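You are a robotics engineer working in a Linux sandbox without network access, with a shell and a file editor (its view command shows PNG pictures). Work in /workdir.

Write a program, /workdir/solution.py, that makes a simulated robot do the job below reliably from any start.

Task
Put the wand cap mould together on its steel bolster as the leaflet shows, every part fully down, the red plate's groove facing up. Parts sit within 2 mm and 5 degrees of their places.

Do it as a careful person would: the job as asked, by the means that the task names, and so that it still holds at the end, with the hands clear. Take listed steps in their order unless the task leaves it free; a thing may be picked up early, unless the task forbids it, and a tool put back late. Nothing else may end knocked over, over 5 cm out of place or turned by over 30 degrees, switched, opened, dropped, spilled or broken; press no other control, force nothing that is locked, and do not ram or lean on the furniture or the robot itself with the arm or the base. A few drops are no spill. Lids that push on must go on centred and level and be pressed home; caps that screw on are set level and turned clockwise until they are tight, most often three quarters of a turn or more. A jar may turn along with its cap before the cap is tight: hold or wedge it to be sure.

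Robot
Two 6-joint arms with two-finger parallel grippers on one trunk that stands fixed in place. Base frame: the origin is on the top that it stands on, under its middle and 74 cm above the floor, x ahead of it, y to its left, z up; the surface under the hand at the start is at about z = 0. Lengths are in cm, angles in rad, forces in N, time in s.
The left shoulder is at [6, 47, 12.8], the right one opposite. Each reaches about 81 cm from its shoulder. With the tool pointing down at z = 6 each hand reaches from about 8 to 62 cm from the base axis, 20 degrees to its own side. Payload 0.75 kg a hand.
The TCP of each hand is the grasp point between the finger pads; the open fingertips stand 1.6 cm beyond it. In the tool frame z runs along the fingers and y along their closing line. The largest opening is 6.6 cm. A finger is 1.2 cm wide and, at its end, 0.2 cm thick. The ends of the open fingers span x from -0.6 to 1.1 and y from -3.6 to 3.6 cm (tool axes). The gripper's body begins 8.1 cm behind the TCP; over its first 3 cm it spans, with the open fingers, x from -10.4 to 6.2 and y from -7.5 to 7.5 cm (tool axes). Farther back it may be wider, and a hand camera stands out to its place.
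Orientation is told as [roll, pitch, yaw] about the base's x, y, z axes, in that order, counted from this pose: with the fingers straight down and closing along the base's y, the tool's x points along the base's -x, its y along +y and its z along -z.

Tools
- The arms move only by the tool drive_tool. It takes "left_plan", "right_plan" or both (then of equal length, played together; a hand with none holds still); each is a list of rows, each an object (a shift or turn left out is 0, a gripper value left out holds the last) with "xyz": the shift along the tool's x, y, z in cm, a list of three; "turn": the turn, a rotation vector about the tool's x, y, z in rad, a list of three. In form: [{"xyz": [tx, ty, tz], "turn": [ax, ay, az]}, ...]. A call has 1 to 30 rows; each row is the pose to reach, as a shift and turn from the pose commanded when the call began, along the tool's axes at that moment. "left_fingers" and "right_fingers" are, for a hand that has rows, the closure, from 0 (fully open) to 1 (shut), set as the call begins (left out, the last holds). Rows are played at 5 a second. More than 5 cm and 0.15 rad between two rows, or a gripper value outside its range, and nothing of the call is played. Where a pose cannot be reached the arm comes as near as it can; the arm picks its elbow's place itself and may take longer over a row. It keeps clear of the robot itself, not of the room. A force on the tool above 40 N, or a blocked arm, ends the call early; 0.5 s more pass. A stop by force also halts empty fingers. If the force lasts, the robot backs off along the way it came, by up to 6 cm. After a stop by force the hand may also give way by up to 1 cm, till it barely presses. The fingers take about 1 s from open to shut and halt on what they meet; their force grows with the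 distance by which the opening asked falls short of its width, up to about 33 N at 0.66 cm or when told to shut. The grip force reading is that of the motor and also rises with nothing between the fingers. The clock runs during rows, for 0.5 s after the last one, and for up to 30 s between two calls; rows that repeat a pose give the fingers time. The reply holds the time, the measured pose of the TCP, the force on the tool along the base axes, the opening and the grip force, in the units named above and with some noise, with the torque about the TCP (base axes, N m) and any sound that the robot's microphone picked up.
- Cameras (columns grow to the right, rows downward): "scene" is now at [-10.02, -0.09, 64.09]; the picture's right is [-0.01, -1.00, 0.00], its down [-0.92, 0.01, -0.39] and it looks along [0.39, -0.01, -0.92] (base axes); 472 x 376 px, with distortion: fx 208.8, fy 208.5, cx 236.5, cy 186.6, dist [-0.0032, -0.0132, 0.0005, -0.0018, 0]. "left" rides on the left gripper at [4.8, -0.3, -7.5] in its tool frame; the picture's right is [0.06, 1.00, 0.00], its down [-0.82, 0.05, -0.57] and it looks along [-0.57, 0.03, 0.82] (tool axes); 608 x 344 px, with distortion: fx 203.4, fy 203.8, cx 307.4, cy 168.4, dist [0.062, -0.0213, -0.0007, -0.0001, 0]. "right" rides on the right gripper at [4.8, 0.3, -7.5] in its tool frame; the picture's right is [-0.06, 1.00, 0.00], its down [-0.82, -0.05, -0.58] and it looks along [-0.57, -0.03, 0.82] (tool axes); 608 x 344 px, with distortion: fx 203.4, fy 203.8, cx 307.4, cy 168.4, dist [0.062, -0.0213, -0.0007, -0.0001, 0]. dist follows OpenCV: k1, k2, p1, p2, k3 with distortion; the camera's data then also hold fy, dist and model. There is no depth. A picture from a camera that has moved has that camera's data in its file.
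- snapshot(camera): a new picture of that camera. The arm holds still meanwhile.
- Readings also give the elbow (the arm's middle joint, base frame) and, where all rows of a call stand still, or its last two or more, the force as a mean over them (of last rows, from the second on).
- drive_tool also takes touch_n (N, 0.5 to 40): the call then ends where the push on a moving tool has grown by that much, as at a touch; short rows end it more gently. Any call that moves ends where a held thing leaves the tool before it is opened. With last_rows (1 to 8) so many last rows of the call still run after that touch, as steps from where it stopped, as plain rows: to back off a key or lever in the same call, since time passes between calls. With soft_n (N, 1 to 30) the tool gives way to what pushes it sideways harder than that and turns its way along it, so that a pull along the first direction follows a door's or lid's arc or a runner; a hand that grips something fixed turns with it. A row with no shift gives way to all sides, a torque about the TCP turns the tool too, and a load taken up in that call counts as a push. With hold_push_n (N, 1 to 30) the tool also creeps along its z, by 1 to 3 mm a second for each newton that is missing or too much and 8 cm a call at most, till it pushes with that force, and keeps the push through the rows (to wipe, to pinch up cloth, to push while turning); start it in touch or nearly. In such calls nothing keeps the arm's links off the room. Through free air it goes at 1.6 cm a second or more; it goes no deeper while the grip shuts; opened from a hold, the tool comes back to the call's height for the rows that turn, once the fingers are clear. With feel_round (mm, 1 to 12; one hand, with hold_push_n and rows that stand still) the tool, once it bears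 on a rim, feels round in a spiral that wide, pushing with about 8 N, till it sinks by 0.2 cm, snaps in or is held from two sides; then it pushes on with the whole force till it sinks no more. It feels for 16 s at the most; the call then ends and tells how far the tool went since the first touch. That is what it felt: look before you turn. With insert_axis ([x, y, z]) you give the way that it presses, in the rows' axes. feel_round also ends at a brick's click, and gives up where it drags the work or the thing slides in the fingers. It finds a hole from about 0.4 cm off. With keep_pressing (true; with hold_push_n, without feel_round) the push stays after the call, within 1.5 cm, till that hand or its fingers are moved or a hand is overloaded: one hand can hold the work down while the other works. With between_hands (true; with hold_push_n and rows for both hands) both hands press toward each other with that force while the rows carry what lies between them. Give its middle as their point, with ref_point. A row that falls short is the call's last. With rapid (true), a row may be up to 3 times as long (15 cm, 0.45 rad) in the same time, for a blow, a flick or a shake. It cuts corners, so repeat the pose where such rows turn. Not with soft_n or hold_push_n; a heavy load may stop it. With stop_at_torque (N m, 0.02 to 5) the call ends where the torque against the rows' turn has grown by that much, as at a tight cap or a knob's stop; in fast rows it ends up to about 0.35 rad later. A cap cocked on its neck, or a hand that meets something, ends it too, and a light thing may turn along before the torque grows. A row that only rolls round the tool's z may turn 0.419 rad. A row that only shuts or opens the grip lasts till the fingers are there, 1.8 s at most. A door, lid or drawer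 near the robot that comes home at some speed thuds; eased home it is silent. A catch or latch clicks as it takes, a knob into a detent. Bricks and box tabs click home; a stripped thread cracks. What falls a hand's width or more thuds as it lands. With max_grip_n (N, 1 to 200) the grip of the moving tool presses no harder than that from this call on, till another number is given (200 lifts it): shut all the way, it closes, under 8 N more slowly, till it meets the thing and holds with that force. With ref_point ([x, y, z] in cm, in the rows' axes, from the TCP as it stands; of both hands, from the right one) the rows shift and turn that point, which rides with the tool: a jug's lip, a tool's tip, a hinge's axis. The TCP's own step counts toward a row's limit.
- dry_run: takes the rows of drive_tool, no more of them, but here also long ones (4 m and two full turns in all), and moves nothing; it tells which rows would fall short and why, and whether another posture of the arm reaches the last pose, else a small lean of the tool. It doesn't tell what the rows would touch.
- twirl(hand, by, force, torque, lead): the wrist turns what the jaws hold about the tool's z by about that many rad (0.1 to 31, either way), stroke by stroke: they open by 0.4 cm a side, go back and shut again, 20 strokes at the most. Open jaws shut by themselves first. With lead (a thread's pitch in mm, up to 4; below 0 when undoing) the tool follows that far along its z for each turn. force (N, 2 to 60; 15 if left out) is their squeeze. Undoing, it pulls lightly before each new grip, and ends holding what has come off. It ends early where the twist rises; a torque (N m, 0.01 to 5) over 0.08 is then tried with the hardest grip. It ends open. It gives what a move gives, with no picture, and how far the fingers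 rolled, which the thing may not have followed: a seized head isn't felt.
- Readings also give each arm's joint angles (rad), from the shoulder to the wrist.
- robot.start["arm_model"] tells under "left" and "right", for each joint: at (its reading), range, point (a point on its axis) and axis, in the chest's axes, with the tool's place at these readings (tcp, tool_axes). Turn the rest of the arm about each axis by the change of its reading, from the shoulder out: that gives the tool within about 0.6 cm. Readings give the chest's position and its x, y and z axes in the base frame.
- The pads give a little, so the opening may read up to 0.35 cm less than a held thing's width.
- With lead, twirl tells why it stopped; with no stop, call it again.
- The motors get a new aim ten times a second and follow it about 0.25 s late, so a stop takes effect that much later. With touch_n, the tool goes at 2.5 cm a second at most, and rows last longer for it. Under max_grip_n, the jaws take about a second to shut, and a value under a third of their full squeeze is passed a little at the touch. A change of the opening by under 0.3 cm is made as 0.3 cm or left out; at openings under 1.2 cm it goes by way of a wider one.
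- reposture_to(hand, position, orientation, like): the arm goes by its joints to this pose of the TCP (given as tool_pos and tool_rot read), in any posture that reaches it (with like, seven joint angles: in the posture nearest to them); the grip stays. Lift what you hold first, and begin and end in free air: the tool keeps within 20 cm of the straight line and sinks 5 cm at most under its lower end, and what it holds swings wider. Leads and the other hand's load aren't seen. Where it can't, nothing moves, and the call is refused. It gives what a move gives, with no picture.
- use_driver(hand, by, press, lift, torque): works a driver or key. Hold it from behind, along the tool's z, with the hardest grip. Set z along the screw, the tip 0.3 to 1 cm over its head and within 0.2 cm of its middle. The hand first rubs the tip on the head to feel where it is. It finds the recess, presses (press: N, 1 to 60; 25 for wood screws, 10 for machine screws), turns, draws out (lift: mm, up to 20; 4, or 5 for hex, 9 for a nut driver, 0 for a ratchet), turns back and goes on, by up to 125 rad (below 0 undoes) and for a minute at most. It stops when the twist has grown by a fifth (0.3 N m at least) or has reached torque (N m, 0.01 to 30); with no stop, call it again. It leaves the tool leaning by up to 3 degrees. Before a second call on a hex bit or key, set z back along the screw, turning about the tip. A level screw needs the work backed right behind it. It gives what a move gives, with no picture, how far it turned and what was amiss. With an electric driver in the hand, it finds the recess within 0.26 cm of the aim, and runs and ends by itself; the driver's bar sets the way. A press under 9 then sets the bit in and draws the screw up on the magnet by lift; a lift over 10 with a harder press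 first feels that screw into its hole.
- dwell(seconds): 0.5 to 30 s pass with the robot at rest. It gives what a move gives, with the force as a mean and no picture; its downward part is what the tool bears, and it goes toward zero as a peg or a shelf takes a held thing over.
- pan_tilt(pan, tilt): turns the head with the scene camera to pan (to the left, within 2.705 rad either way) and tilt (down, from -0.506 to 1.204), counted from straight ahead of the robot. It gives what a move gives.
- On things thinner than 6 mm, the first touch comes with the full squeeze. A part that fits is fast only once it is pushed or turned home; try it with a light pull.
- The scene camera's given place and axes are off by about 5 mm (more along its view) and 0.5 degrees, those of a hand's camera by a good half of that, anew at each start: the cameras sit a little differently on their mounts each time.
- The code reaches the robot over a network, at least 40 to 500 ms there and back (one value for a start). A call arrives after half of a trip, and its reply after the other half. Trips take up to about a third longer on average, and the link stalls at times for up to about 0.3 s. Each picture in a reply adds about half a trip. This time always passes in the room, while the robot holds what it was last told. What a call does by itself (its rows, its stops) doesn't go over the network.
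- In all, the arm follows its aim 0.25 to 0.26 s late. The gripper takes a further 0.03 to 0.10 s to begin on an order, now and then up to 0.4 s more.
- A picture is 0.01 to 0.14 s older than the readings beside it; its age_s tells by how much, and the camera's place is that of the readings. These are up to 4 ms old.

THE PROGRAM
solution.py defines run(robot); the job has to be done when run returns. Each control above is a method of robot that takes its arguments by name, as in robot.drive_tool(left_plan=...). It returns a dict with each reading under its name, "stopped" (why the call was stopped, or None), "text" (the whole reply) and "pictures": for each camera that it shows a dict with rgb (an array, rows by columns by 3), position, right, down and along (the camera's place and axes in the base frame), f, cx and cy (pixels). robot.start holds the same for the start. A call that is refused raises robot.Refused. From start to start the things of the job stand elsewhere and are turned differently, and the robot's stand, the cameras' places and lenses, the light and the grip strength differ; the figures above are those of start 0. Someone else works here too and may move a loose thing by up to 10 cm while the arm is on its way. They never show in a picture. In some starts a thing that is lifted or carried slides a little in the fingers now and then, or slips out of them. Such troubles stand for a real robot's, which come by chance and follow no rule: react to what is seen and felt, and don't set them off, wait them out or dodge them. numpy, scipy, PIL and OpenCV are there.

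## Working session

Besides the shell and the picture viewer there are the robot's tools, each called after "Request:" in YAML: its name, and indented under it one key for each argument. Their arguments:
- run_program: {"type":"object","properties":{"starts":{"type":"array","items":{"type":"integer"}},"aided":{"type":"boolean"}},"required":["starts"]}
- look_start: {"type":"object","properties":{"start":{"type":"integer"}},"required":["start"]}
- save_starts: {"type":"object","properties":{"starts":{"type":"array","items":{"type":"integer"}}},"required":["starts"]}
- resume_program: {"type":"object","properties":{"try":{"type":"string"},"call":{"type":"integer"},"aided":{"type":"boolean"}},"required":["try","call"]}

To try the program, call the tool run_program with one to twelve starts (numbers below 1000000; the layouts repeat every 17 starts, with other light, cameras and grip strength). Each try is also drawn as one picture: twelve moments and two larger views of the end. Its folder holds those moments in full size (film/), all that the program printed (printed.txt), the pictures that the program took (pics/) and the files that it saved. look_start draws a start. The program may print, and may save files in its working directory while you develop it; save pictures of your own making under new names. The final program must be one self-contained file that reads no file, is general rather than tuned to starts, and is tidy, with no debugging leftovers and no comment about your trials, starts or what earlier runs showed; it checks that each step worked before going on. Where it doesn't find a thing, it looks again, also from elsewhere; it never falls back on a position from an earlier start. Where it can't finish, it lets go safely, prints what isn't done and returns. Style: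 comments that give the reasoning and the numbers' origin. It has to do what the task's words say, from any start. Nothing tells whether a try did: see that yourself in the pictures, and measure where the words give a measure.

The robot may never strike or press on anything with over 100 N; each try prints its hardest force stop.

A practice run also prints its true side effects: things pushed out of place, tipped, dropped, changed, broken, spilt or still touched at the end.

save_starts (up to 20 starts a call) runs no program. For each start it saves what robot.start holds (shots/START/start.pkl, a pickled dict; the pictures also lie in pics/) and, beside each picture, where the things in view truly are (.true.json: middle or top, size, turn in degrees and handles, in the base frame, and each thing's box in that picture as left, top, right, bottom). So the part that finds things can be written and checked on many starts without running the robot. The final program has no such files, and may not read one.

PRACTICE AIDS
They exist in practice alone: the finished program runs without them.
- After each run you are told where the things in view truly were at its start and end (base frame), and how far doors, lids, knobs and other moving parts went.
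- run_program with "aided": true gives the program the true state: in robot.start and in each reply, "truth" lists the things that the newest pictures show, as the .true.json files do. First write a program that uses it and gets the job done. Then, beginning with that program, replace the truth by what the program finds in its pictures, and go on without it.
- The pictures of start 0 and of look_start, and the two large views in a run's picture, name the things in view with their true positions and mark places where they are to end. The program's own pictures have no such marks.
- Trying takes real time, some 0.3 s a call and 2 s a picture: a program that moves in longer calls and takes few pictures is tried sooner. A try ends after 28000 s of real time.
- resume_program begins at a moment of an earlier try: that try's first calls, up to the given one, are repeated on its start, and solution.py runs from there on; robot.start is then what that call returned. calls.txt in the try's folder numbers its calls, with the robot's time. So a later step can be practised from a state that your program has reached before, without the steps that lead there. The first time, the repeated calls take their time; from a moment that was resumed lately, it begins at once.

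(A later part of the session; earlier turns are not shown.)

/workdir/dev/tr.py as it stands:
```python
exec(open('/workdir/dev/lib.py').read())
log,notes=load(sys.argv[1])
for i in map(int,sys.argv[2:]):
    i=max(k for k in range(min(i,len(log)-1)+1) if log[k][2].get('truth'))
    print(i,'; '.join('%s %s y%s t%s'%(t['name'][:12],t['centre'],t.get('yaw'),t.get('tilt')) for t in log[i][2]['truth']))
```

View /workdir/view/a.png

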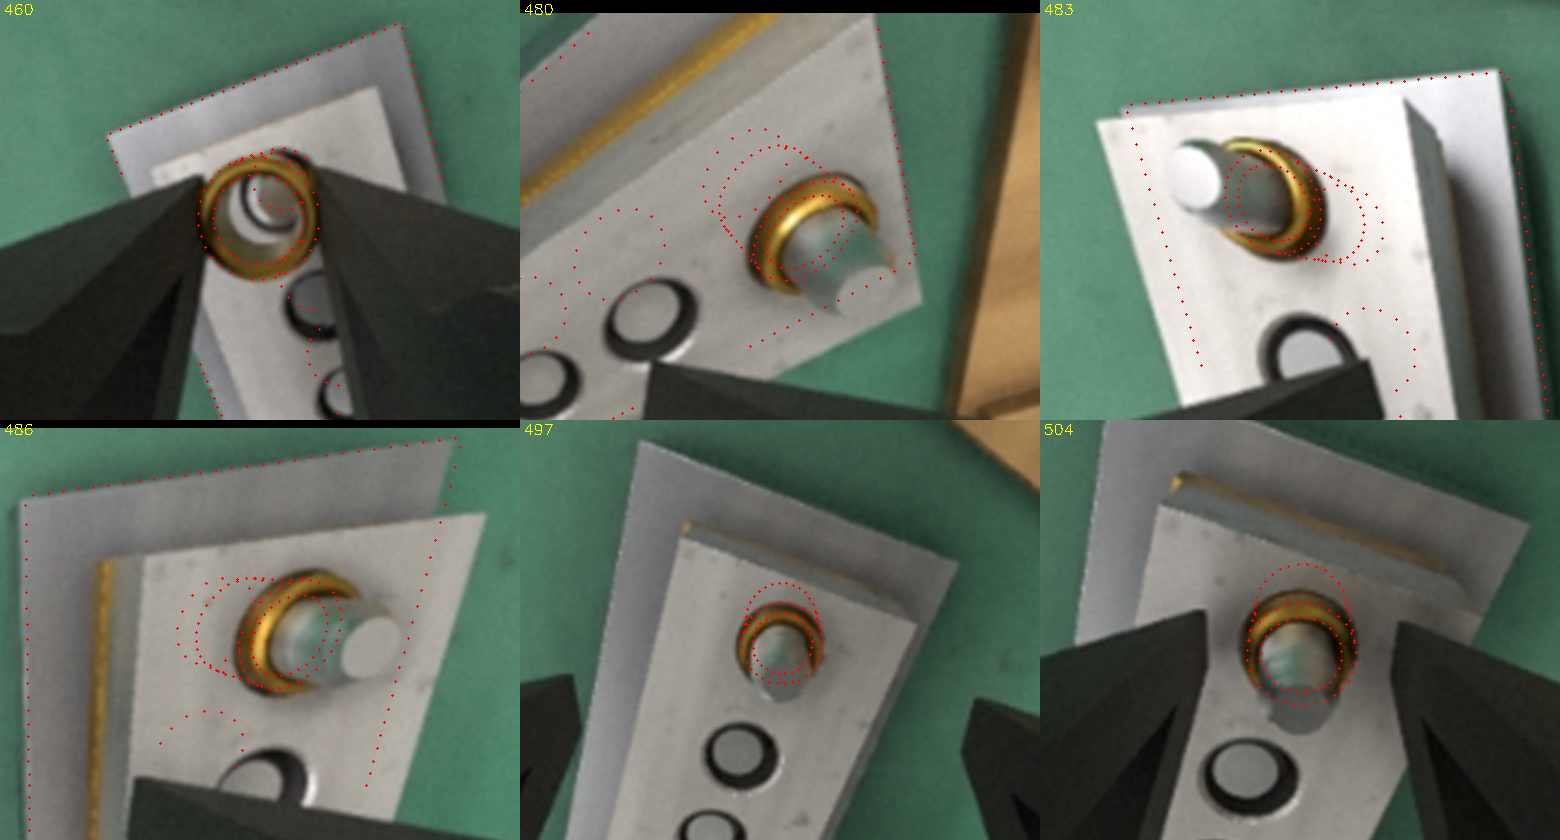

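```bash
cd /workdir && python dev/show.py 017_start44 0 9999 -cal -guess | cut -c1-150 | awk '/plan blue/{f=1} f' | head -40; python dev/show.py 017_start41 0 9999 -cal -guess | cut -c1-150 | awk '/plan locating/{f=1} f' | head -40
```

```text
538 plan blue plate left @[34.64 27.38  1.6 ]t0 @[-0.6   0.    1.84]t168
542 fit pre blue plate @[34.68 27.33  1.5 ]t0 0.95 [-0.04  0.05 -0.1  -0.03  0.01 -0.19] 0.80
548 reached [-0.01 -0.07  0.01]
549 fit pre blue plate @[34.77 27.32  1.51]t0 0.90 [-0.1   0.01  0.01  0.41 -0.35  0.07] 0.75
550 shut blue plate 5.38
552 fit grip blue plate @[34.86 27.35  5.13]t0 0.90 [ 0.05 -0.01 -0.   -0.16  0.    0.01]
556 fit grip blue plate @[24.59  3.73 10.53]t0 0.84 [ 0.04  0.   -0.01 -0.13 -0.1  -0.13]
556 fit mould bolster @[32.16  3.65  0.68]t0 0.88 [ 0.01 -0.38  0.68  0.36 -0.09  0.04] 60
559 fit grip blue plate @[32.08  3.78 10.41]t1 0.89 [-0.03 -0.01 -0.    0.01  0.21  0.04]
559 lower [-0.03  0.12  3.13] 0
560 lower [-0.1  -0.08  2.36] 0.09
561 lower [0.04 0.05 1.95] 0.07
562 lower [0.05 0.01 1.59] -0.06
563 lower [-0.03  0.    1.37] 0.08
564 lower [ 0.   -0.04  1.07] 0.08
565 lower [ 0.03 -0.02  0.81] 0.12
566 lower [ 0.   -0.01  0.54] 0.15
567 lower [ 0.05 -0.08  0.51] 0.46
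568 lower [ 0.13 -0.19  0.5 ] 0.77
569 lower [ 0.16 -0.24  0.48] 1.08
570 lower [ 0.16 -0.26  0.48] 1.38
571 lower [ 0.17 -0.27  0.47] 1.68
571 lowered blue plate 0.47 0.16 [1.2000000000000002]
578 fit mould bolster @[32.58  3.66  0.03]t0 1.00 [-0.    0.04  0.03 -0.01 -0.01  0.04] 42
578 fit seat blue plate @[32.55  3.61  7.34]t3 0.39 [ 0.05 -0.03  0.71  2.75 -0.01  0.17] 0.61
581 fit mould bolster @[32.46  3.45 -0.29]t0 0.98 [ 0.21 -0.08 -0.29 -0.34  0.01 -0.1 ] 84
581 fit seat blue plate @[32.48  3.5   7.09]t2 0.49 [-0.05 -0.02  0.78  1.85  0.03  0.11] 0.66
584 fit mould bolster @[32.53  3.67 -0.02]t0 1.00 [-0.01 -0.   -0.02 -0.01  0.03 -0.03] 131
584 fit seat blue plate @[32.61  3.58  6.35]t1 0.43 [ 0.09  0.08 -0.22 -1.18 -0.5  -0.18] 0.44
584 trouble the blue plate is not in its place
592 scene
592 scan blue plate 0.74 @[34.   4.   6.5]t0
594 scene
594 scan blue plate 0.74 @[34.   4.   6.5]t0
596 scene
596 scan blue plate 0.74 @[34.   4.   6.5]t0
600 trouble no blue plate is to be found
608 scene
608 scan blue plate 0.74 @[34.   4.   6.5]t0
610 scene
679 plan locating ring right @[ 46.25 -34.11   0.23]t9 @[0.6  0.02 1.79]t168
683 fit pre locating ring @[ 46.13 -33.96   0.23]t5 0.77 [-0.12  0.15  0.02  0.81  3.5  -0.02] 1.01
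693 reached [-0.02  0.05 -0.14]
694 fit pre locating ring @[ 46.16 -33.9    0.21]t7 0.63 [ 0.03  0.06 -0.02  3.08 -0.16 -0.13] 0.96
695 shut locating ring 4.60
697 fit grip locating ring @[ 46.16 -33.94   3.68]t12 0.70 [ 0.05 -0.01  0.15  0.07 -5.62  0.01]
702 fit grip locating ring @[32.95 -3.14 11.4 ]t8 0.80 [ 0.02  0.03 -0.06 -0.06 -8.13 -0.02]
702 fit mould bolster @[32.79 -2.98  0.11]t0 0.87 [ 0.06 -0.    0.11 -0.28  0.05  0.01] 181
705 fit grip locating ring @[32.98 -2.97 11.53]t1 0.81 [ 0.01 -0.   -0.02 -0.01  0.47 -0.01]
705 lower [0.15 0.01 3.42] 0
706 lower [ 0.05 -0.03  2.44] -0.12
707 lower [0.06 0.03 1.97] -0.10
708 lower [0.01 0.02 1.77] 0.10
709 lower [ 0.01 -0.01  1.53] 0.07
710 lower [0.04 0.12 1.47] 0.30
711 lower [0.05 0.21 1.33] 0.46
712 lower [0.04 0.24 1.27] 0.70
713 lower [0.05 0.23 1.24] 0.97
714 lower [0.07 0.26 1.12] 1.15
715 lower [0.07 0.26 0.9 ] 1.23
715 lowered locating ring 0.90 0.36 [1.5]
722 fit mould bolster @[32.83 -3.    0.03]t0 0.95 [ 0.08  0.04  0.03 -0.35  0.08 -0.05] 123
722 fit seat locating ring @[32.97 -2.88  8.12]t3 0.38 [-0.13  0.1   0.09  0.78 -3.16  0.04] 0.82
725 fit mould bolster @[32.82 -2.89  0.05]t0 0.98 [-0.03  0.03  0.05 -0.35 -0.09  0.03] 112
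725 fit seat locating ring @[32.85 -2.82  8.03]t2 0.42 [-0.06 -0.02 -0.02  0.53 -2.4   0.  ] 0.61
728 fit mould bolster @[32.84 -2.95  0.05]t1 0.85 [ 0.03  0.05  0.05 -0.48 -0.15 -0.04] 257
728 fit seat locating ring @[33.09 -2.91  8.49]t4 0.52 [-0.01  0.17  0.44 -2.2  -2.14 -0.01] 0.85
728 trouble the locating ring is not in its place
866 trouble no locating ring is to be found
981 trouble no locating ring is to be found
1090 trouble no locating ring is to be found
1200 trouble no locating ring is to be found
1314 trouble no locating ring is to be found
1426 trouble no locating ring is to be found
1547 trouble no locating ring is to be found
```

```bash
cd /workdir && python dev/tr.py 017_start41 694 697 702 705 722 | tr ';' '\n' | grep -i "ring\|sprue\|blue top\|bolst"; python dev/show.py 017_start41 pics 694 697 702 705 722 728
```

```text
694 mould bolste [32.7, -3.3, 1.2] y-89.0 t0
 blue top pla [32.7, -3.5, 7.3] y91.0 t0
 sprue bush [32.7, -3.5, 8.1] y120.0 t0
697 mould bolste [32.7, -3.3, 1.2] y-89.0 t0
 blue top pla [32.7, -3.5, 7.3] y91.0 t0
 sprue bush [32.7, -3.5, 8.1] y120.0 t0
702 mould bolste [32.7, -3.3, 1.2] y-89.0 t0
 blue top pla [32.7, -3.5, 7.3] y91.0 t0
 sprue bush [32.7, -3.5, 8.1] y120.0 t0
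705 mould bolste [32.7, -3.3, 1.2] y-89.0 t0
 blue top pla [32.7, -3.5, 7.3] y91.0 t0
 sprue bush [32.7, -3.5, 8.1] y120.0 t0
722 mould bolste [32.7, -3.3, 1.2] y-89.0 t0
 blue top pla [32.7, -3.5, 7.3] y91.0 t0
 sprue bush [32.7, -3.5, 8.1] y121.0 t0
```

View /workdir/view/a.png

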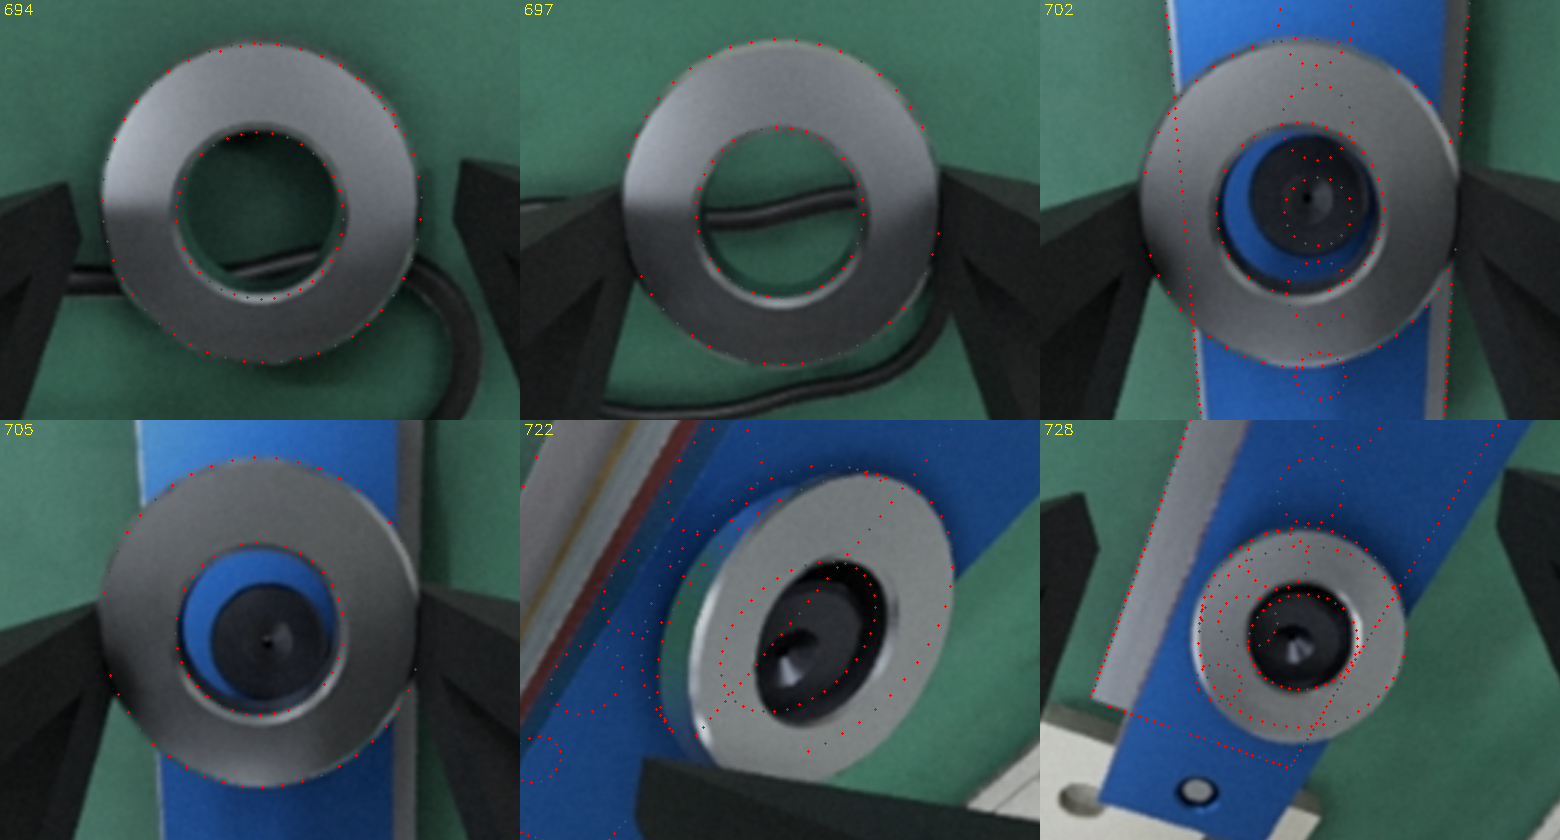

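```bash
cd /workdir && python dev/show.py 017_start39 0 9999 -cal -guess -lower | cut -c1-150 | awk '/plan guide pillar/{f=1} f' | head -64
```

```text
99 plan guide pillar right @[ 36.37 -14.15   0.6 ]t0 @[ 0.77 -0.13  5.91]t153
105 fit pre guide pillar @[ 36.34 -14.02   0.57]t0 0.58 [-0.03  0.13 -0.03 -0.13  0.09 -0.1 ] 0.99
114 reached [-0.03 -0.   -0.17]
115 fit pre guide pillar @[ 36.37 -14.17   0.52]t0 0.85 [ 0.03 -0.15 -0.05 -0.07 -0.08 -0.05] 0.95
119 reached [ 0.08 -0.02  0.01]
120 shut guide pillar 1.09
122 fit grip guide pillar @[ 36.35 -14.16   4.21]t1 0.90 [-0.07  0.04  0.04  0.13  0.75  0.08]
126 fit grip guide pillar @[27.87  8.84  4.41]t0 0.84 [ 0.02 -0.   -0.03  0.01  0.14  0.  ]
126 fit mould bolster @[29.14  2.06  0.05]t0 0.97 [-0.08  0.04  0.05 -0.1  -0.14  0.11] 119
136 lowered guide pillar 0.03 0.10 [1.5999999999999999]
143 fit mould bolster @[29.11  1.98  0.04]t0 0.98 [-0.01 -0.01  0.04 -0.08 -0.11  0.06] 133
143 fit seat guide pillar @[28.16  8.74  1.04]t1 0.80 [-0.03  0.07  0.21  0.99  0.46  0.  ] 0.98
143 plan guide pillar right @[ 36.4  -19.4    0.57]t0 @[0.42 0.42 6.09]t168
148 fit pre guide pillar @[ 36.32 -19.45   0.6 ]t0 0.50 [-0.08 -0.05  0.03 -0.03  0.39 -1.09] 1.16
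156 reached [-0.02 -0.01 -0.01]
157 fit pre guide pillar @[ 36.35 -19.41   0.5 ]t0 0.74 [ 0.03  0.04 -0.1   0.1   0.08  1.44] 1.12
158 shut guide pillar 1.06
160 fit grip guide pillar @[ 36.47 -19.33   3.89]t0 0.88 [-0.04  0.09  0.05  0.54  0.1   0.11]
164 fit grip guide pillar @[29.85 -4.6   4.27]t5 0.59 [ 0.62  0.08  0.15 -0.46 -4.98 -0.11]
164 fit mould bolster @[29.18  2.01 -0.04]t0 0.98 [-0.02  0.07 -0.04 -0.01  0.25  0.  ] 186
167 fit grip guide pillar @[30.1  -4.7   4.12]t1 0.65 [ 0.06  0.02 -0.03 -0.46  0.83 -0.13]
179 lowered guide pillar 1.66 0.10 [1.5999999999999999]
184 fit grip guide pillar @[30.08 -4.72  4.16]t1 0.60 [-0.03 -0.02  0.   -0.25  0.72 -0.09]
184 fit mould bolster @[29.13  2.02 -0.05]t0 0.97 [-0.04  0.02 -0.05  0.03  0.03  0.03] 165
192 lowered guide pillar 1.61 0.10 [1.5999999999999999]
197 fit grip guide pillar @[30.11 -4.63  4.25]t1 0.48 [ 0.12  0.02  0.08 -0.31 -0.77 -0.08]
197 fit mould bolster @[29.16  2.02 -0.05]t0 0.96 [-0.04  0.05 -0.05  0.03  0.08  0.04] 166
206 lowered guide pillar 1.54 0.10 [1.5999999999999999]
211 fit grip guide pillar @[30.13 -4.62  4.02]t1 0.43 [ 0.16  0.07  0.08 -0.11 -1.3   0.04]
211 fit mould bolster @[29.14  2.03 -0.05]t0 0.94 [-0.05  0.03 -0.05  0.02  0.05  0.05] 163
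219 lowered guide pillar 1.51 0.10 [1.5999999999999999]
224 fit grip guide pillar @[30.1  -4.7   4.71]t7 0.61 [-0.56 -0.05 -0.55 -0.64  6.56 -0.26]
224 fit mould bolster @[29.12  2.02 -0.06]t0 0.99 [-0.04  0.02 -0.06  0.03  0.07  0.03] 163
227 fit grip guide pillar @[30.02 -4.53  4.18]t1 0.61 [ 0.08 -0.02 -0.06  0.1   0.9   0.01]
242 lowered guide pillar 1.59 0.10 [1.5999999999999999]
247 fit grip guide pillar @[29.96 -4.68  3.55]t1 0.39 [ 0.16  0.23  0.06 -1.22  1.24 -0.12]
247 fit mould bolster @[29.17  2.03 -0.07]t0 0.96 [-0.04  0.06 -0.07  0.03  0.21  0.05] 173
254 lowered guide pillar 1.54 0.10 [1.5999999999999999]
256 trouble the guide pillar does not go in
263 fit grip guide pillar @[29.94 -4.67  3.83]t1 0.47 [ 0.2   0.12  0.14 -0.87 -1.18 -0.06]
263 fit mould bolster @[29.17  2.02 -0.05]t0 0.93 [-0.03  0.06 -0.05  0.05  0.16  0.05] 174
272 lowered guide pillar 1.38 0.10 [1.5999999999999999]
277 fit grip guide pillar @[29.98 -4.63  4.11]t1 0.29 [ 0.15  0.09  0.06 -0.67 -0.66 -0.03]
277 fit mould bolster @[29.17  2.   -0.07]t0 0.95 [-0.01  0.06 -0.07  0.01 -0.06 -0.01] 147
286 lowered guide pillar 1.34 0.10 [1.5999999999999999]
291 fit grip guide pillar @[30.06 -4.61  3.75]t1 0.43 [ 0.08  0.21  0.08 -0.51 -1.44  0.19]
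291 fit mould bolster @[29.18  2.03 -0.06]t0 0.93 [-0.04  0.07 -0.06 -0.   -0.06  0.01] 149
301 lowered guide pillar 1.24 0.10 [1.5999999999999999]
306 fit grip guide pillar @[32.28 -5.4   5.34]t28 0.61 [  0.35   0.25  -1.1    0.65 -28.09   0.54]
306 fit mould bolster @[29.17  2.01 -0.07]t0 0.93 [-0.03  0.06 -0.07 -0.02 -0.05  0.01] 151
309 fit grip guide pillar @[29.93 -4.85  4.24]t0 0.24 [ 0.03  0.05  0.02  0.09 -0.36  0.12]
323 lowered guide pillar -0.09 0.10 [1.5999999999999999]
330 fit mould bolster @[29.17  1.94 -0.  ]t0 0.85 [ 0.04  0.05 -0.   -0.    0.01 -0.01] 81
330 fit seat guide pillar @[30.13 -4.77  1.02]t1 0.25 [-0.02 -0.05  0.23  1.24  0.34  0.  ] 0.67
333 fit mould bolster @[29.14  2.06  0.  ]t0 0.92 [-0.08  0.04  0.   -0.11  0.03  0.  ] 146
333 fit seat guide pillar @[30.14 -4.64  1.12]t0 0.42 [-0.02 -0.01  0.32  0.22  0.19  0.  ] 0.60
336 fit mould bolster @[29.18  2.01 -0.06]t0 0.97 [-0.02  0.07 -0.06 -0.03  0.05  0.1 ] 141
336 fit seat guide pillar @[30.19 -4.7   0.9 ]t2 0.47 [-0.01 -0.01  0.16 -0.14 -2.24  0.  ] 0.84
336 trouble the guide pillar is not in its place
442 plan guide pillar right @[26.03 -4.57  3.21]t92 @[-1.38  0.    5.91]t130
449 fit pre guide pillar @[25.79 -4.52  3.14]t92 0.77 [ 0.07 -0.04 -0.24 -1.07 -0.12 -0.04] 0.87
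456 reached [-0.    0.   -0.16]
457 fit pre guide pillar @[25.84 -4.53  3.21]t92 0.81 [-0.06  0.    0.04 -0.02  0.1  -0.  ] 1.00
458 shut guide pillar 1.09
```

```bash
cd /workdir && python dev/tr.py 017_start39 160 164 167 184 224 | tr ';' '\n' | grep -i "pillar"; python dev/show.py 017_start39 pics 160 164 167 184 224 227
```

```text
 guide pillar [28.6, 8.4, 4.3] y-170.0 t0
 guide pillar [36.8, -19.7, 7.5] y-90.0 t1
 guide pillar [28.6, 8.4, 4.3] y-170.0 t0
 guide pillar [30.3, -5.1, 7.9] y-141.0 t1
 guide pillar [28.6, 8.4, 4.3] y-170.0 t0
 guide pillar [31.0, -5.3, 7.6] y-142.0 t4
 guide pillar [28.6, 8.4, 4.3] y-170.0 t0
 guide pillar [31.0, -5.4, 7.7] y-157.0 t4
 guide pillar [28.6, 8.4, 4.3] y-170.0 t0
 guide pillar [31.2, -5.6, 7.9] y-159.0 t2
```

View /workdir/view/a.png

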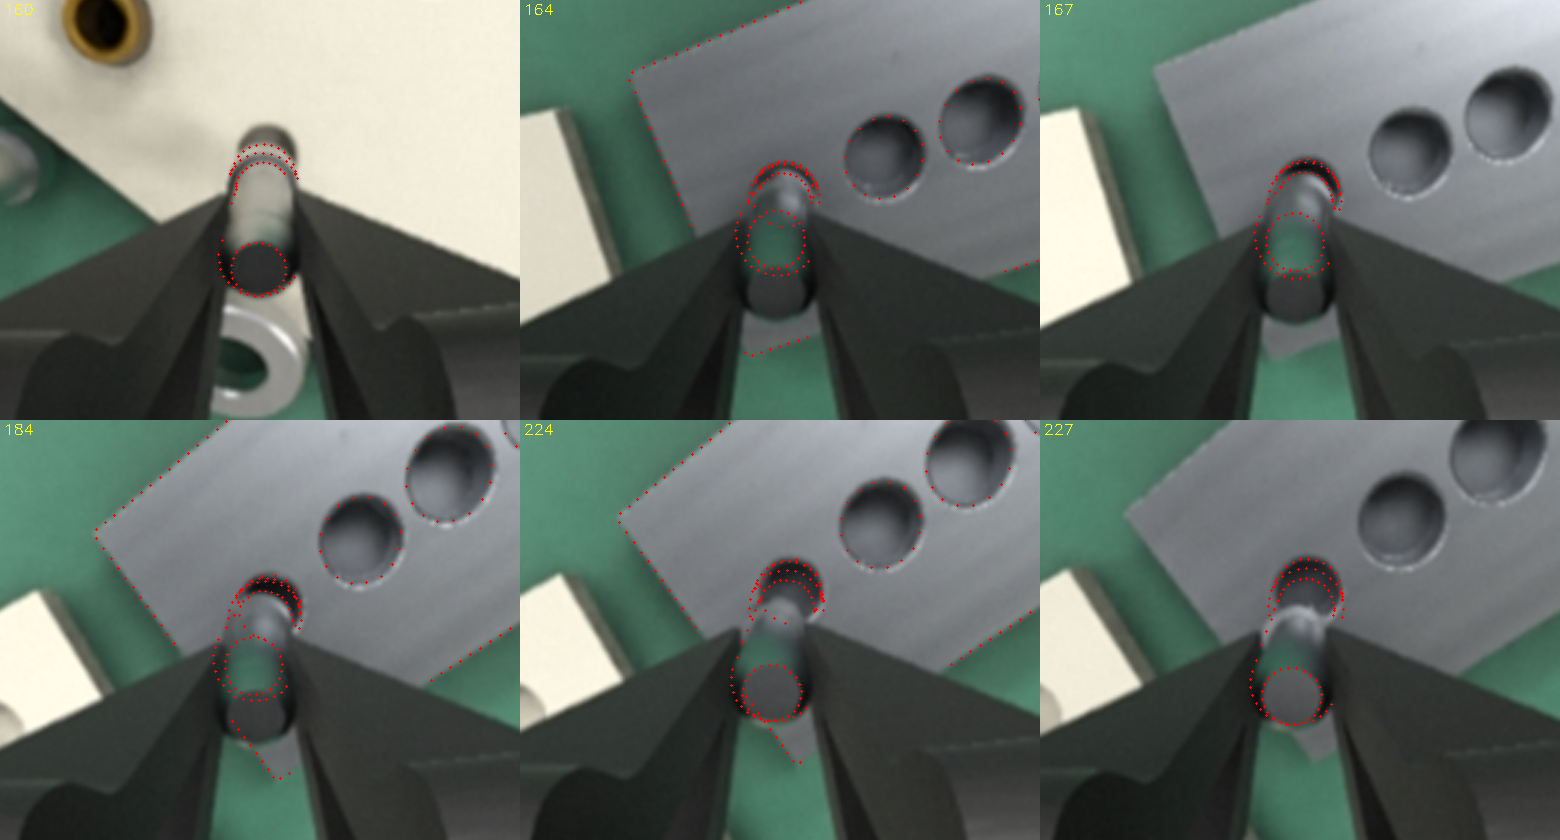

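```bash
cd /workdir && python dev/show.py 017_start39 458 9999 -cal -guess -lower | cut -c1-150 | grep -v "reached\|fit pre\|scene" | head -90 | awk 'NR<75'
```

```text
458 shut guide pillar 1.09
460 fit grip guide pillar @[25.7  -4.69  6.58]t92 0.78 [ 0.1   0.17 -0.01 -0.07  0.1   0.01]
465 fit grip guide pillar @[18.91 -3.89  4.79]t1 0.63 [ 0.02  0.04 -0.13 -0.19  1.3  -0.2 ]
483 plan guide pillar right @[19. -4.  0.]t0 @[-0.58  0.15  6.09]t168
496 shut guide pillar 1.06
498 fit grip guide pillar @[18.87 -4.05  3.63]t0 0.85 [-0.04  0.04 -0.06 -0.1   0.14 -0.02]
501 fit grip guide pillar @[29.95 -4.63  3.62]t1 0.54 [ 0.21  0.1   0.68  0.02 -0.4   0.01]
501 fit mould bolster @[29.1   2.03 -0.06]t0 0.97 [-0.02  0.03 -0.06  0.01  0.16  0.04] 177
508 lowered guide pillar 0.93 0.10 [1.5999999999999999]
515 fit mould bolster @[29.16  2.01 -0.07]t0 0.97 [ 0.01  0.09 -0.07  0.02  0.01 -0.05] 93
515 fit seat guide pillar @[30.18 -4.69  1.04]t0 0.29 [-0.02  0.02  0.31 -0.09  0.15 -0.  ] 0.63
518 fit mould bolster @[29.1   2.06 -0.02]t0 0.90 [-0.05  0.04 -0.02 -0.13 -0.    0.02] 146
518 fit seat guide pillar @[30.1  -4.6   1.32]t3 0.35 [-0.06 -0.01  0.53  3.36  0.83  0.  ] 0.00
521 fit mould bolster @[29.13  2.01 -0.08]t0 0.97 [ 0.    0.06 -0.08 -0.    0.05  0.08] 140
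521 fit seat guide pillar @[30.26 -4.61  0.59]t1 0.36 [-0.09  0.12 -0.12  0.22  1.22  0.  ] 0.00
521 trouble the guide pillar is not in its place
622 plan guide pillar right @[30.5  -4.66  3.19]t92 @[-1.36 -0.    5.13]t65
637 shut guide pillar 1.09
639 fit grip guide pillar @[30.13 -4.75  6.81]t94 0.75 [ 0.19  0.24  0.01 -0.24  2.2  -0.17]
642 fit grip guide pillar @[40.93 -5.33  5.29]t90 0.77 [-0.1   0.01 -0.06 -0.03 -2.36 -0.04]
658 plan guide pillar left @[41.   -5.5   0.86]t92 @[-1.38  0.    5.91]t130
674 shut guide pillar 1.09
676 fit grip guide pillar @[41.14 -5.47  4.14]t91 0.80 [-0.13  0.17 -0.07  0.06  0.62  0.25]
681 fit grip guide pillar @[41.21 -1.88  4.6 ]t0 0.85 [ 0.02  0.   -0.07 -0.05  0.26 -0.05]
700 plan guide pillar right @[41. -2.  0.]t0 @[0.68 0.18 6.  ]t160
718 shut guide pillar 1.06
720 fit grip guide pillar @[41.14 -1.97  3.67]t1 0.89 [ 0.   -0.01 -0.05 -0.01 -0.2  -0.  ]
724 fit grip guide pillar @[29.91 -4.54  4.3 ]t0 0.77 [ 0.02  0.01 -0.03 -0.01  0.01 -0.01]
724 fit mould bolster @[29.07  2.14 -0.05]t0 0.99 [-0.06  0.04 -0.05  0.02  0.08  0.07] 176
735 lowered guide pillar 0.15 0.10 [1.5999999999999999]
742 fit mould bolster @[29.1   2.09 -0.01]t0 0.96 [-0.    0.07 -0.01  0.02  0.04 -0.05] 77
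742 fit seat guide pillar @[30.17 -4.6   0.92]t1 0.75 [-0.03  0.06  0.13  0.68 -0.03  0.  ] 0.96
742 plan core pin right @[ 17.97 -21.49   0.03]t0 @[0.43 0.56 4.  ]t160
754 shut core pin 1.48
756 fit grip core pin @[ 18.01 -21.34   3.5 ]t0 0.82 [0.01 0.03 0.09 0.07 0.31 0.02]
761 fit grip core pin @[28.45  6.12  4.43]t3 0.70 [ 0.11  0.01 -0.12  0.08  2.76  0.03]
761 fit mould bolster @[29.05  2.13 -0.05]t0 0.94 [-0.05  0.02 -0.05 -0.07 -0.16  0.  ] 135
771 lowered core pin 0.05 0.10 [1.5999999999999999]
778 fit mould bolster @[29.08  2.07 -0.  ]t0 0.94 [ 0.    0.04 -0.   -0.12 -0.14 -0.14] 165
778 fit seat core pin @[28.51  5.91  0.73]t1 0.71 [ 0.02  0.01 -0.06 -1.03  0.15  0.  ] 0.94
778 plan core pin right @[ 41.25 -24.86  -0.02]t0 @[0.49 0.35 4.09]t168
791 shut core pin 1.51
792 trouble the right arm was stopped: stopped in row 8 (right hand): the held thing left the tool; the commanded pose is now the measured one
826 plan core pin right @[ 41.09 -24.56   0.  ]t0 @[0.52 0.29 4.09]t168
840 shut core pin 1.48
842 fit grip core pin @[ 41.2  -24.52   3.24]t1 0.78 [-0.07  0.12  0.17 -0.03  0.74 -0.02]
847 fit grip core pin @[28.83  3.43  4.28]t0 0.72 [ 0.01  0.01 -0.02  0.06 -0.06  0.01]
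847 fit mould bolster @[29.05  2.1  -0.05]t0 0.97 [-0.03  0.03 -0.05 -0.04 -0.15 -0.01] 91
858 lowered core pin -0.11 0.10 [1.5999999999999999]
865 fit mould bolster @[29.06  2.11 -0.  ]t0 0.97 [-0.03  0.04 -0.   -0.1  -0.03 -0.06] 122
865 fit seat core pin @[28.87  3.41  0.73]t1 0.71 [-0.01  0.01 -0.07 -1.33  0.42 -0.  ] 0.97
865 plan core pin right @[ 13.1  -24.75   0.03]t0 @[0.59 0.07 4.09]t168
878 shut core pin 1.48
880 fit grip core pin @[ 13.13 -24.61   3.46]t1 0.78 [-0.04  0.03  0.1  -0.03  0.3  -0.01]
884 fit grip core pin @[29.26  0.68  4.46]t0 0.72 [-0.01  0.    0.01  0.11  0.37  0.02]
884 fit mould bolster @[29.07  2.1  -0.06]t0 0.94 [-0.02  0.05 -0.06 -0.02 -0.01 -0.11] 80
894 lowered core pin 0.04 0.10 [1.5999999999999999]
901 fit mould bolster @[29.08  2.07 -0.02]t0 0.98 [ 0.01  0.06 -0.02 -0.01  0.03 -0.04] 101
901 fit seat core pin @[29.3   0.73  0.7 ]t1 0.73 [ 0.05  0.02 -0.08 -1.12 -0.38 -0.  ] 0.95
901 plan core pin right @[ 26.79 -43.67  -0.01]t0 @[0.6  0.03 4.09]t168
914 shut core pin 1.51
916 fit grip core pin @[ 26.78 -43.41   3.35]t1 0.78 [-0.06  0.11  0.11  0.17  0.42  0.02]
921 fit grip core pin @[29.34 -1.75  4.35]t0 0.73 [-0.02  0.01  0.03  0.03  0.14  0.01]
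921 fit mould bolster @[29.06  2.11 -0.07]t0 0.93 [-0.03  0.05 -0.07 -0.02 -0.03 -0.05] 72
931 lowered core pin 0.10 0.10 [1.5999999999999999]
938 fit mould bolster @[29.07  2.1  -0.03]t0 0.99 [-0.02  0.05 -0.03  0.01  0.04 -0.07] 69
938 fit seat core pin @[29.71 -1.75  0.73]t0 0.71 [-0.01  0.07 -0.04 -0.47  0.07 -0.  ] 0.97
938 plan gold plate left @[34.08 36.22  1.6 ]t0 @[-0.6   0.    1.74]t168
952 shut gold plate 5.35
954 fit grip gold plate @[34.03 36.28  5.1 ]t0 0.91 [0.   0.1  0.01 0.22 0.14 0.15]
959 fit grip gold plate @[21.33  1.03 10.54]t0 0.90 [-0.01  0.01  0.03 -0.43 -0.23 -0.19]
959 fit mould bolster @[29.09  2.06 -0.08]t0 1.00 [ 0.02  0.06 -0.08  0.01 -0.04 -0.  ] 37
962 fit grip gold plate @[29.27  2.13  9.82]t1 0.92 [ 0.   -0.01 -0.03 -0.08  0.23 -0.05]
979 lowered gold plate 0.05 0.24 [5.4, 2.9]
```

```bash
cd /workdir && python dev/show.py 017_start46 280 9999 -cal -guess | cut -c1-150 | tail -52 | head -42
```

```text
342 lower [-0.02  0.02  0.07] -0.01
343 lower [ 0.02  0.05 -0.13] 0.09
344 lower [ 0.02  0.05 -0.14] 0.38
345 lower [ 0.03  0.05 -0.15] 0.68
346 trouble the right arm was stopped: stopped in row 2 (right hand): the force on the tool passed its limit at 41 N (the readings are from after the 
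350 trouble the core pin cannot be put in as it is held
355 fit grip core pin @[ 20.56 -48.     5.62]t95 0.92 [-0.   -0.01 -0.01 -0.03 -0.02  0.13]
355 lower [-0.2  -0.    4.48] 0
356 lower [-0.2  -0.01  3.55] -0.03
357 lower [ 0.02 -0.    2.65] 0.00
358 lower [ 0.03 -0.02  1.81] 0.07
359 lower [-0.01  0.06  1.02] 0.02
360 lower [-0.01 -0.03  0.63] 0.01
361 lower [-0.08 -0.01  0.33] 0.00
362 lower [ 0.02  0.05 -0.  ] -0.03
363 lower [ 0.07  0.07 -0.16] 0.15
364 lower [ 0.06  0.06 -0.16] 0.45
365 trouble the right arm was stopped: stopped in row 3 (right hand): the force on the tool passed its limit at 44 N (the readings are from after the 
369 trouble the core pin cannot be put in as it is held
374 fit grip core pin @[ 20.5  -48.07   5.61]t95 0.93 [-0.   -0.    0.   -0.02 -0.07  0.07]
374 lower [-0.25 -0.07  4.47] 0
375 lower [-0.13 -0.04  3.55] -0.02
376 lower [-0.05  0.02  2.69] 0.04
377 lower [0.05 0.04 1.75] -0.04
378 lower [-0.05  0.04  1.  ] 0.02
379 lower [ 0.03 -0.02  0.62] 0.02
380 lower [ 0.03 -0.03  0.32] -0.00
381 lower [-0.03 -0.02  0.04] 0.02
382 lower [ 0.05  0.1  -0.15] 0.13
383 lower [ 0.06  0.1  -0.15] 0.43
384 trouble the right arm was stopped: stopped in row 2 (right hand): the force on the tool passed its limit at 40 N (the readings are from after the 
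388 trouble the core pin cannot be put in as it is held
391 fit grip core pin @[ 20.51 -48.01   5.63]t95 0.93 [ 0.    0.   -0.    0.01  0.06 -0.04]
391 lower [-0.24 -0.01  4.49] 0
392 lower [-0.09 -0.1   3.61] 0.02
393 lower [-0.1   0.05  2.69] -0.02
394 lower [-0.01  0.05  1.72] -0.07
395 lower [ 0.   -0.    0.95] -0.01
396 lower [0.01 0.01 0.6 ] 0.03
397 lower [ 0.03 -0.    0.33] 0.03
398 lower [-0.06  0.    0.01] -0.02
399 lower [-0.07  0.01 -0.14] 0.15
```

```bash
cd /workdir && python dev/show.py 017_start39 979 1060 -cal -guess -lower | cut -c1-150 | head -24; python dev/show.py 017_start46 230 340 -cal -guess -lower | cut -c1-150 | tail -12
```

```text
979 lowered gold plate 0.05 0.24 [5.4, 2.9]
986 fit mould bolster @[29.04  2.07 -0.08]t0 0.99 [ 0.01  0.01 -0.08 -0.02 -0.01  0.04] 92
986 fit seat gold plate @[29.04  2.04  2.39]t0 0.96 [ 0.02  0.    0.07 -0.16 -0.17 -0.19] 0.92
986 plan silver plate left @[34.14 19.28  1.6 ]t0 @[-0.6   0.    2.19]t168
990 fit pre silver plate @[34.11 19.29  1.6 ]t0 0.86 [ 0.03 -0.01 -0.    0.17 -0.25  0.03] 0.71
998 reached [-0.01 -0.08 -0.03]
999 fit pre silver plate @[34.1  19.3   1.55]t0 0.73 [ 0.01 -0.01 -0.05 -0.06  0.12 -0.07] 0.58
1000 shut silver plate 5.38
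1002 fit grip silver plate @[34.24 19.2   5.27]t1 0.71 [ 0.02  0.04 -0.01 -0.08 -0.03 -0.01]
1006 fit grip silver plate @[21.28  0.88 10.64]t0 0.73 [-0.01 -0.   -0.01 -0.05  0.03 -0.06]
1006 fit mould bolster @[29.15  2.08 -0.12]t0 0.99 [ 0.01  0.13 -0.12 -0.22 -0.03  0.03] 67
1009 fit grip silver plate @[29.29  2.17  9.81]t1 0.77 [-0.09  0.    0.01  0.07  0.27 -0.02]
1025 lowered silver plate 0.05 0.10 [4.4, 1.9]
1032 fit mould bolster @[29.05  1.91  0.35]t0 0.44 [ 0.16 -0.    0.35 -0.08 -0.08  0.42] 75
1032 trouble the mould is not where it was
1040 scene
1040 scan gold plate 0.36 @[41.  38.5  2.4]t0
1042 scene
1042 scan gold plate 0.34 @[27.  38.5  2.4]t0
1044 scene
1044 scan gold plate 0.40 @[41.  38.5  2.4]t0
1044 trouble the mould was not found again
1049 scene
1049 scan gold plate 0.37 @[27.  38.5  2.4]t0
292 fit seat core pin @[30.61 -4.    0.67]t1 0.80 [-0.    0.01 -0.1  -1.36  0.27  0.  ] 0.94
292 plan core pin right @[ 43.98 -44.62   1.11]t94 @[-0.95 -0.    3.99]t105
297 fit pre core pin @[ 44.06 -44.51   0.97]t94 0.69 [ 0.13  0.11  0.1   0.91 -0.    0.07] 0.84
306 reached [-0.06 -0.04 -0.1 ]
307 fit pre core pin @[ 44.08 -44.48   0.95]t94 0.81 [ 0.02  0.03  0.02  0.13 -0.16  0.01] 0.93
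308 shut core pin 1.49
310 fit grip core pin @[ 44.02 -44.72   4.29]t93 0.89 [-0.04 -0.15  0.08  0.16 -0.82 -0.51]
314 fit grip core pin @[ 20.63 -48.09   5.53]t95 0.93 [ 0.    0.    0.    0.01 -0.12 -0.02]
324 trouble the right arm was stopped: stopped in row 2 (right hand): the force on the tool passed its limit at 40 N (the readings are from after the 
328 trouble the core pin cannot be put in as it is held
333 fit grip core pin @[ 20.49 -47.99   5.64]t95 0.94 [ 0.03 -0.01 -0.05 -0.12  0.14  0.41]
324 drive_tool {'stopped': 'stopped in row 2 (right hand): the force on the tool passed its limit at 40 N (the readings are from after the stop); the 
```

```bash
cd /workdir && python dev/tr.py 017_start39 1032 | tr ';' '\n' | grep -i "bolst\|silver\|gold"; python dev/show.py 017_start39 full 1032 999 1006 1009
```

```text
1032 mould bolste [29.6, 1.7, 1.2] y-81.0 t0
 gold strippe [29.7, 1.8, 2.9] y99.0 t0
 silver cavit [29.8, 1.8, 4.5] y98.0 t0
```

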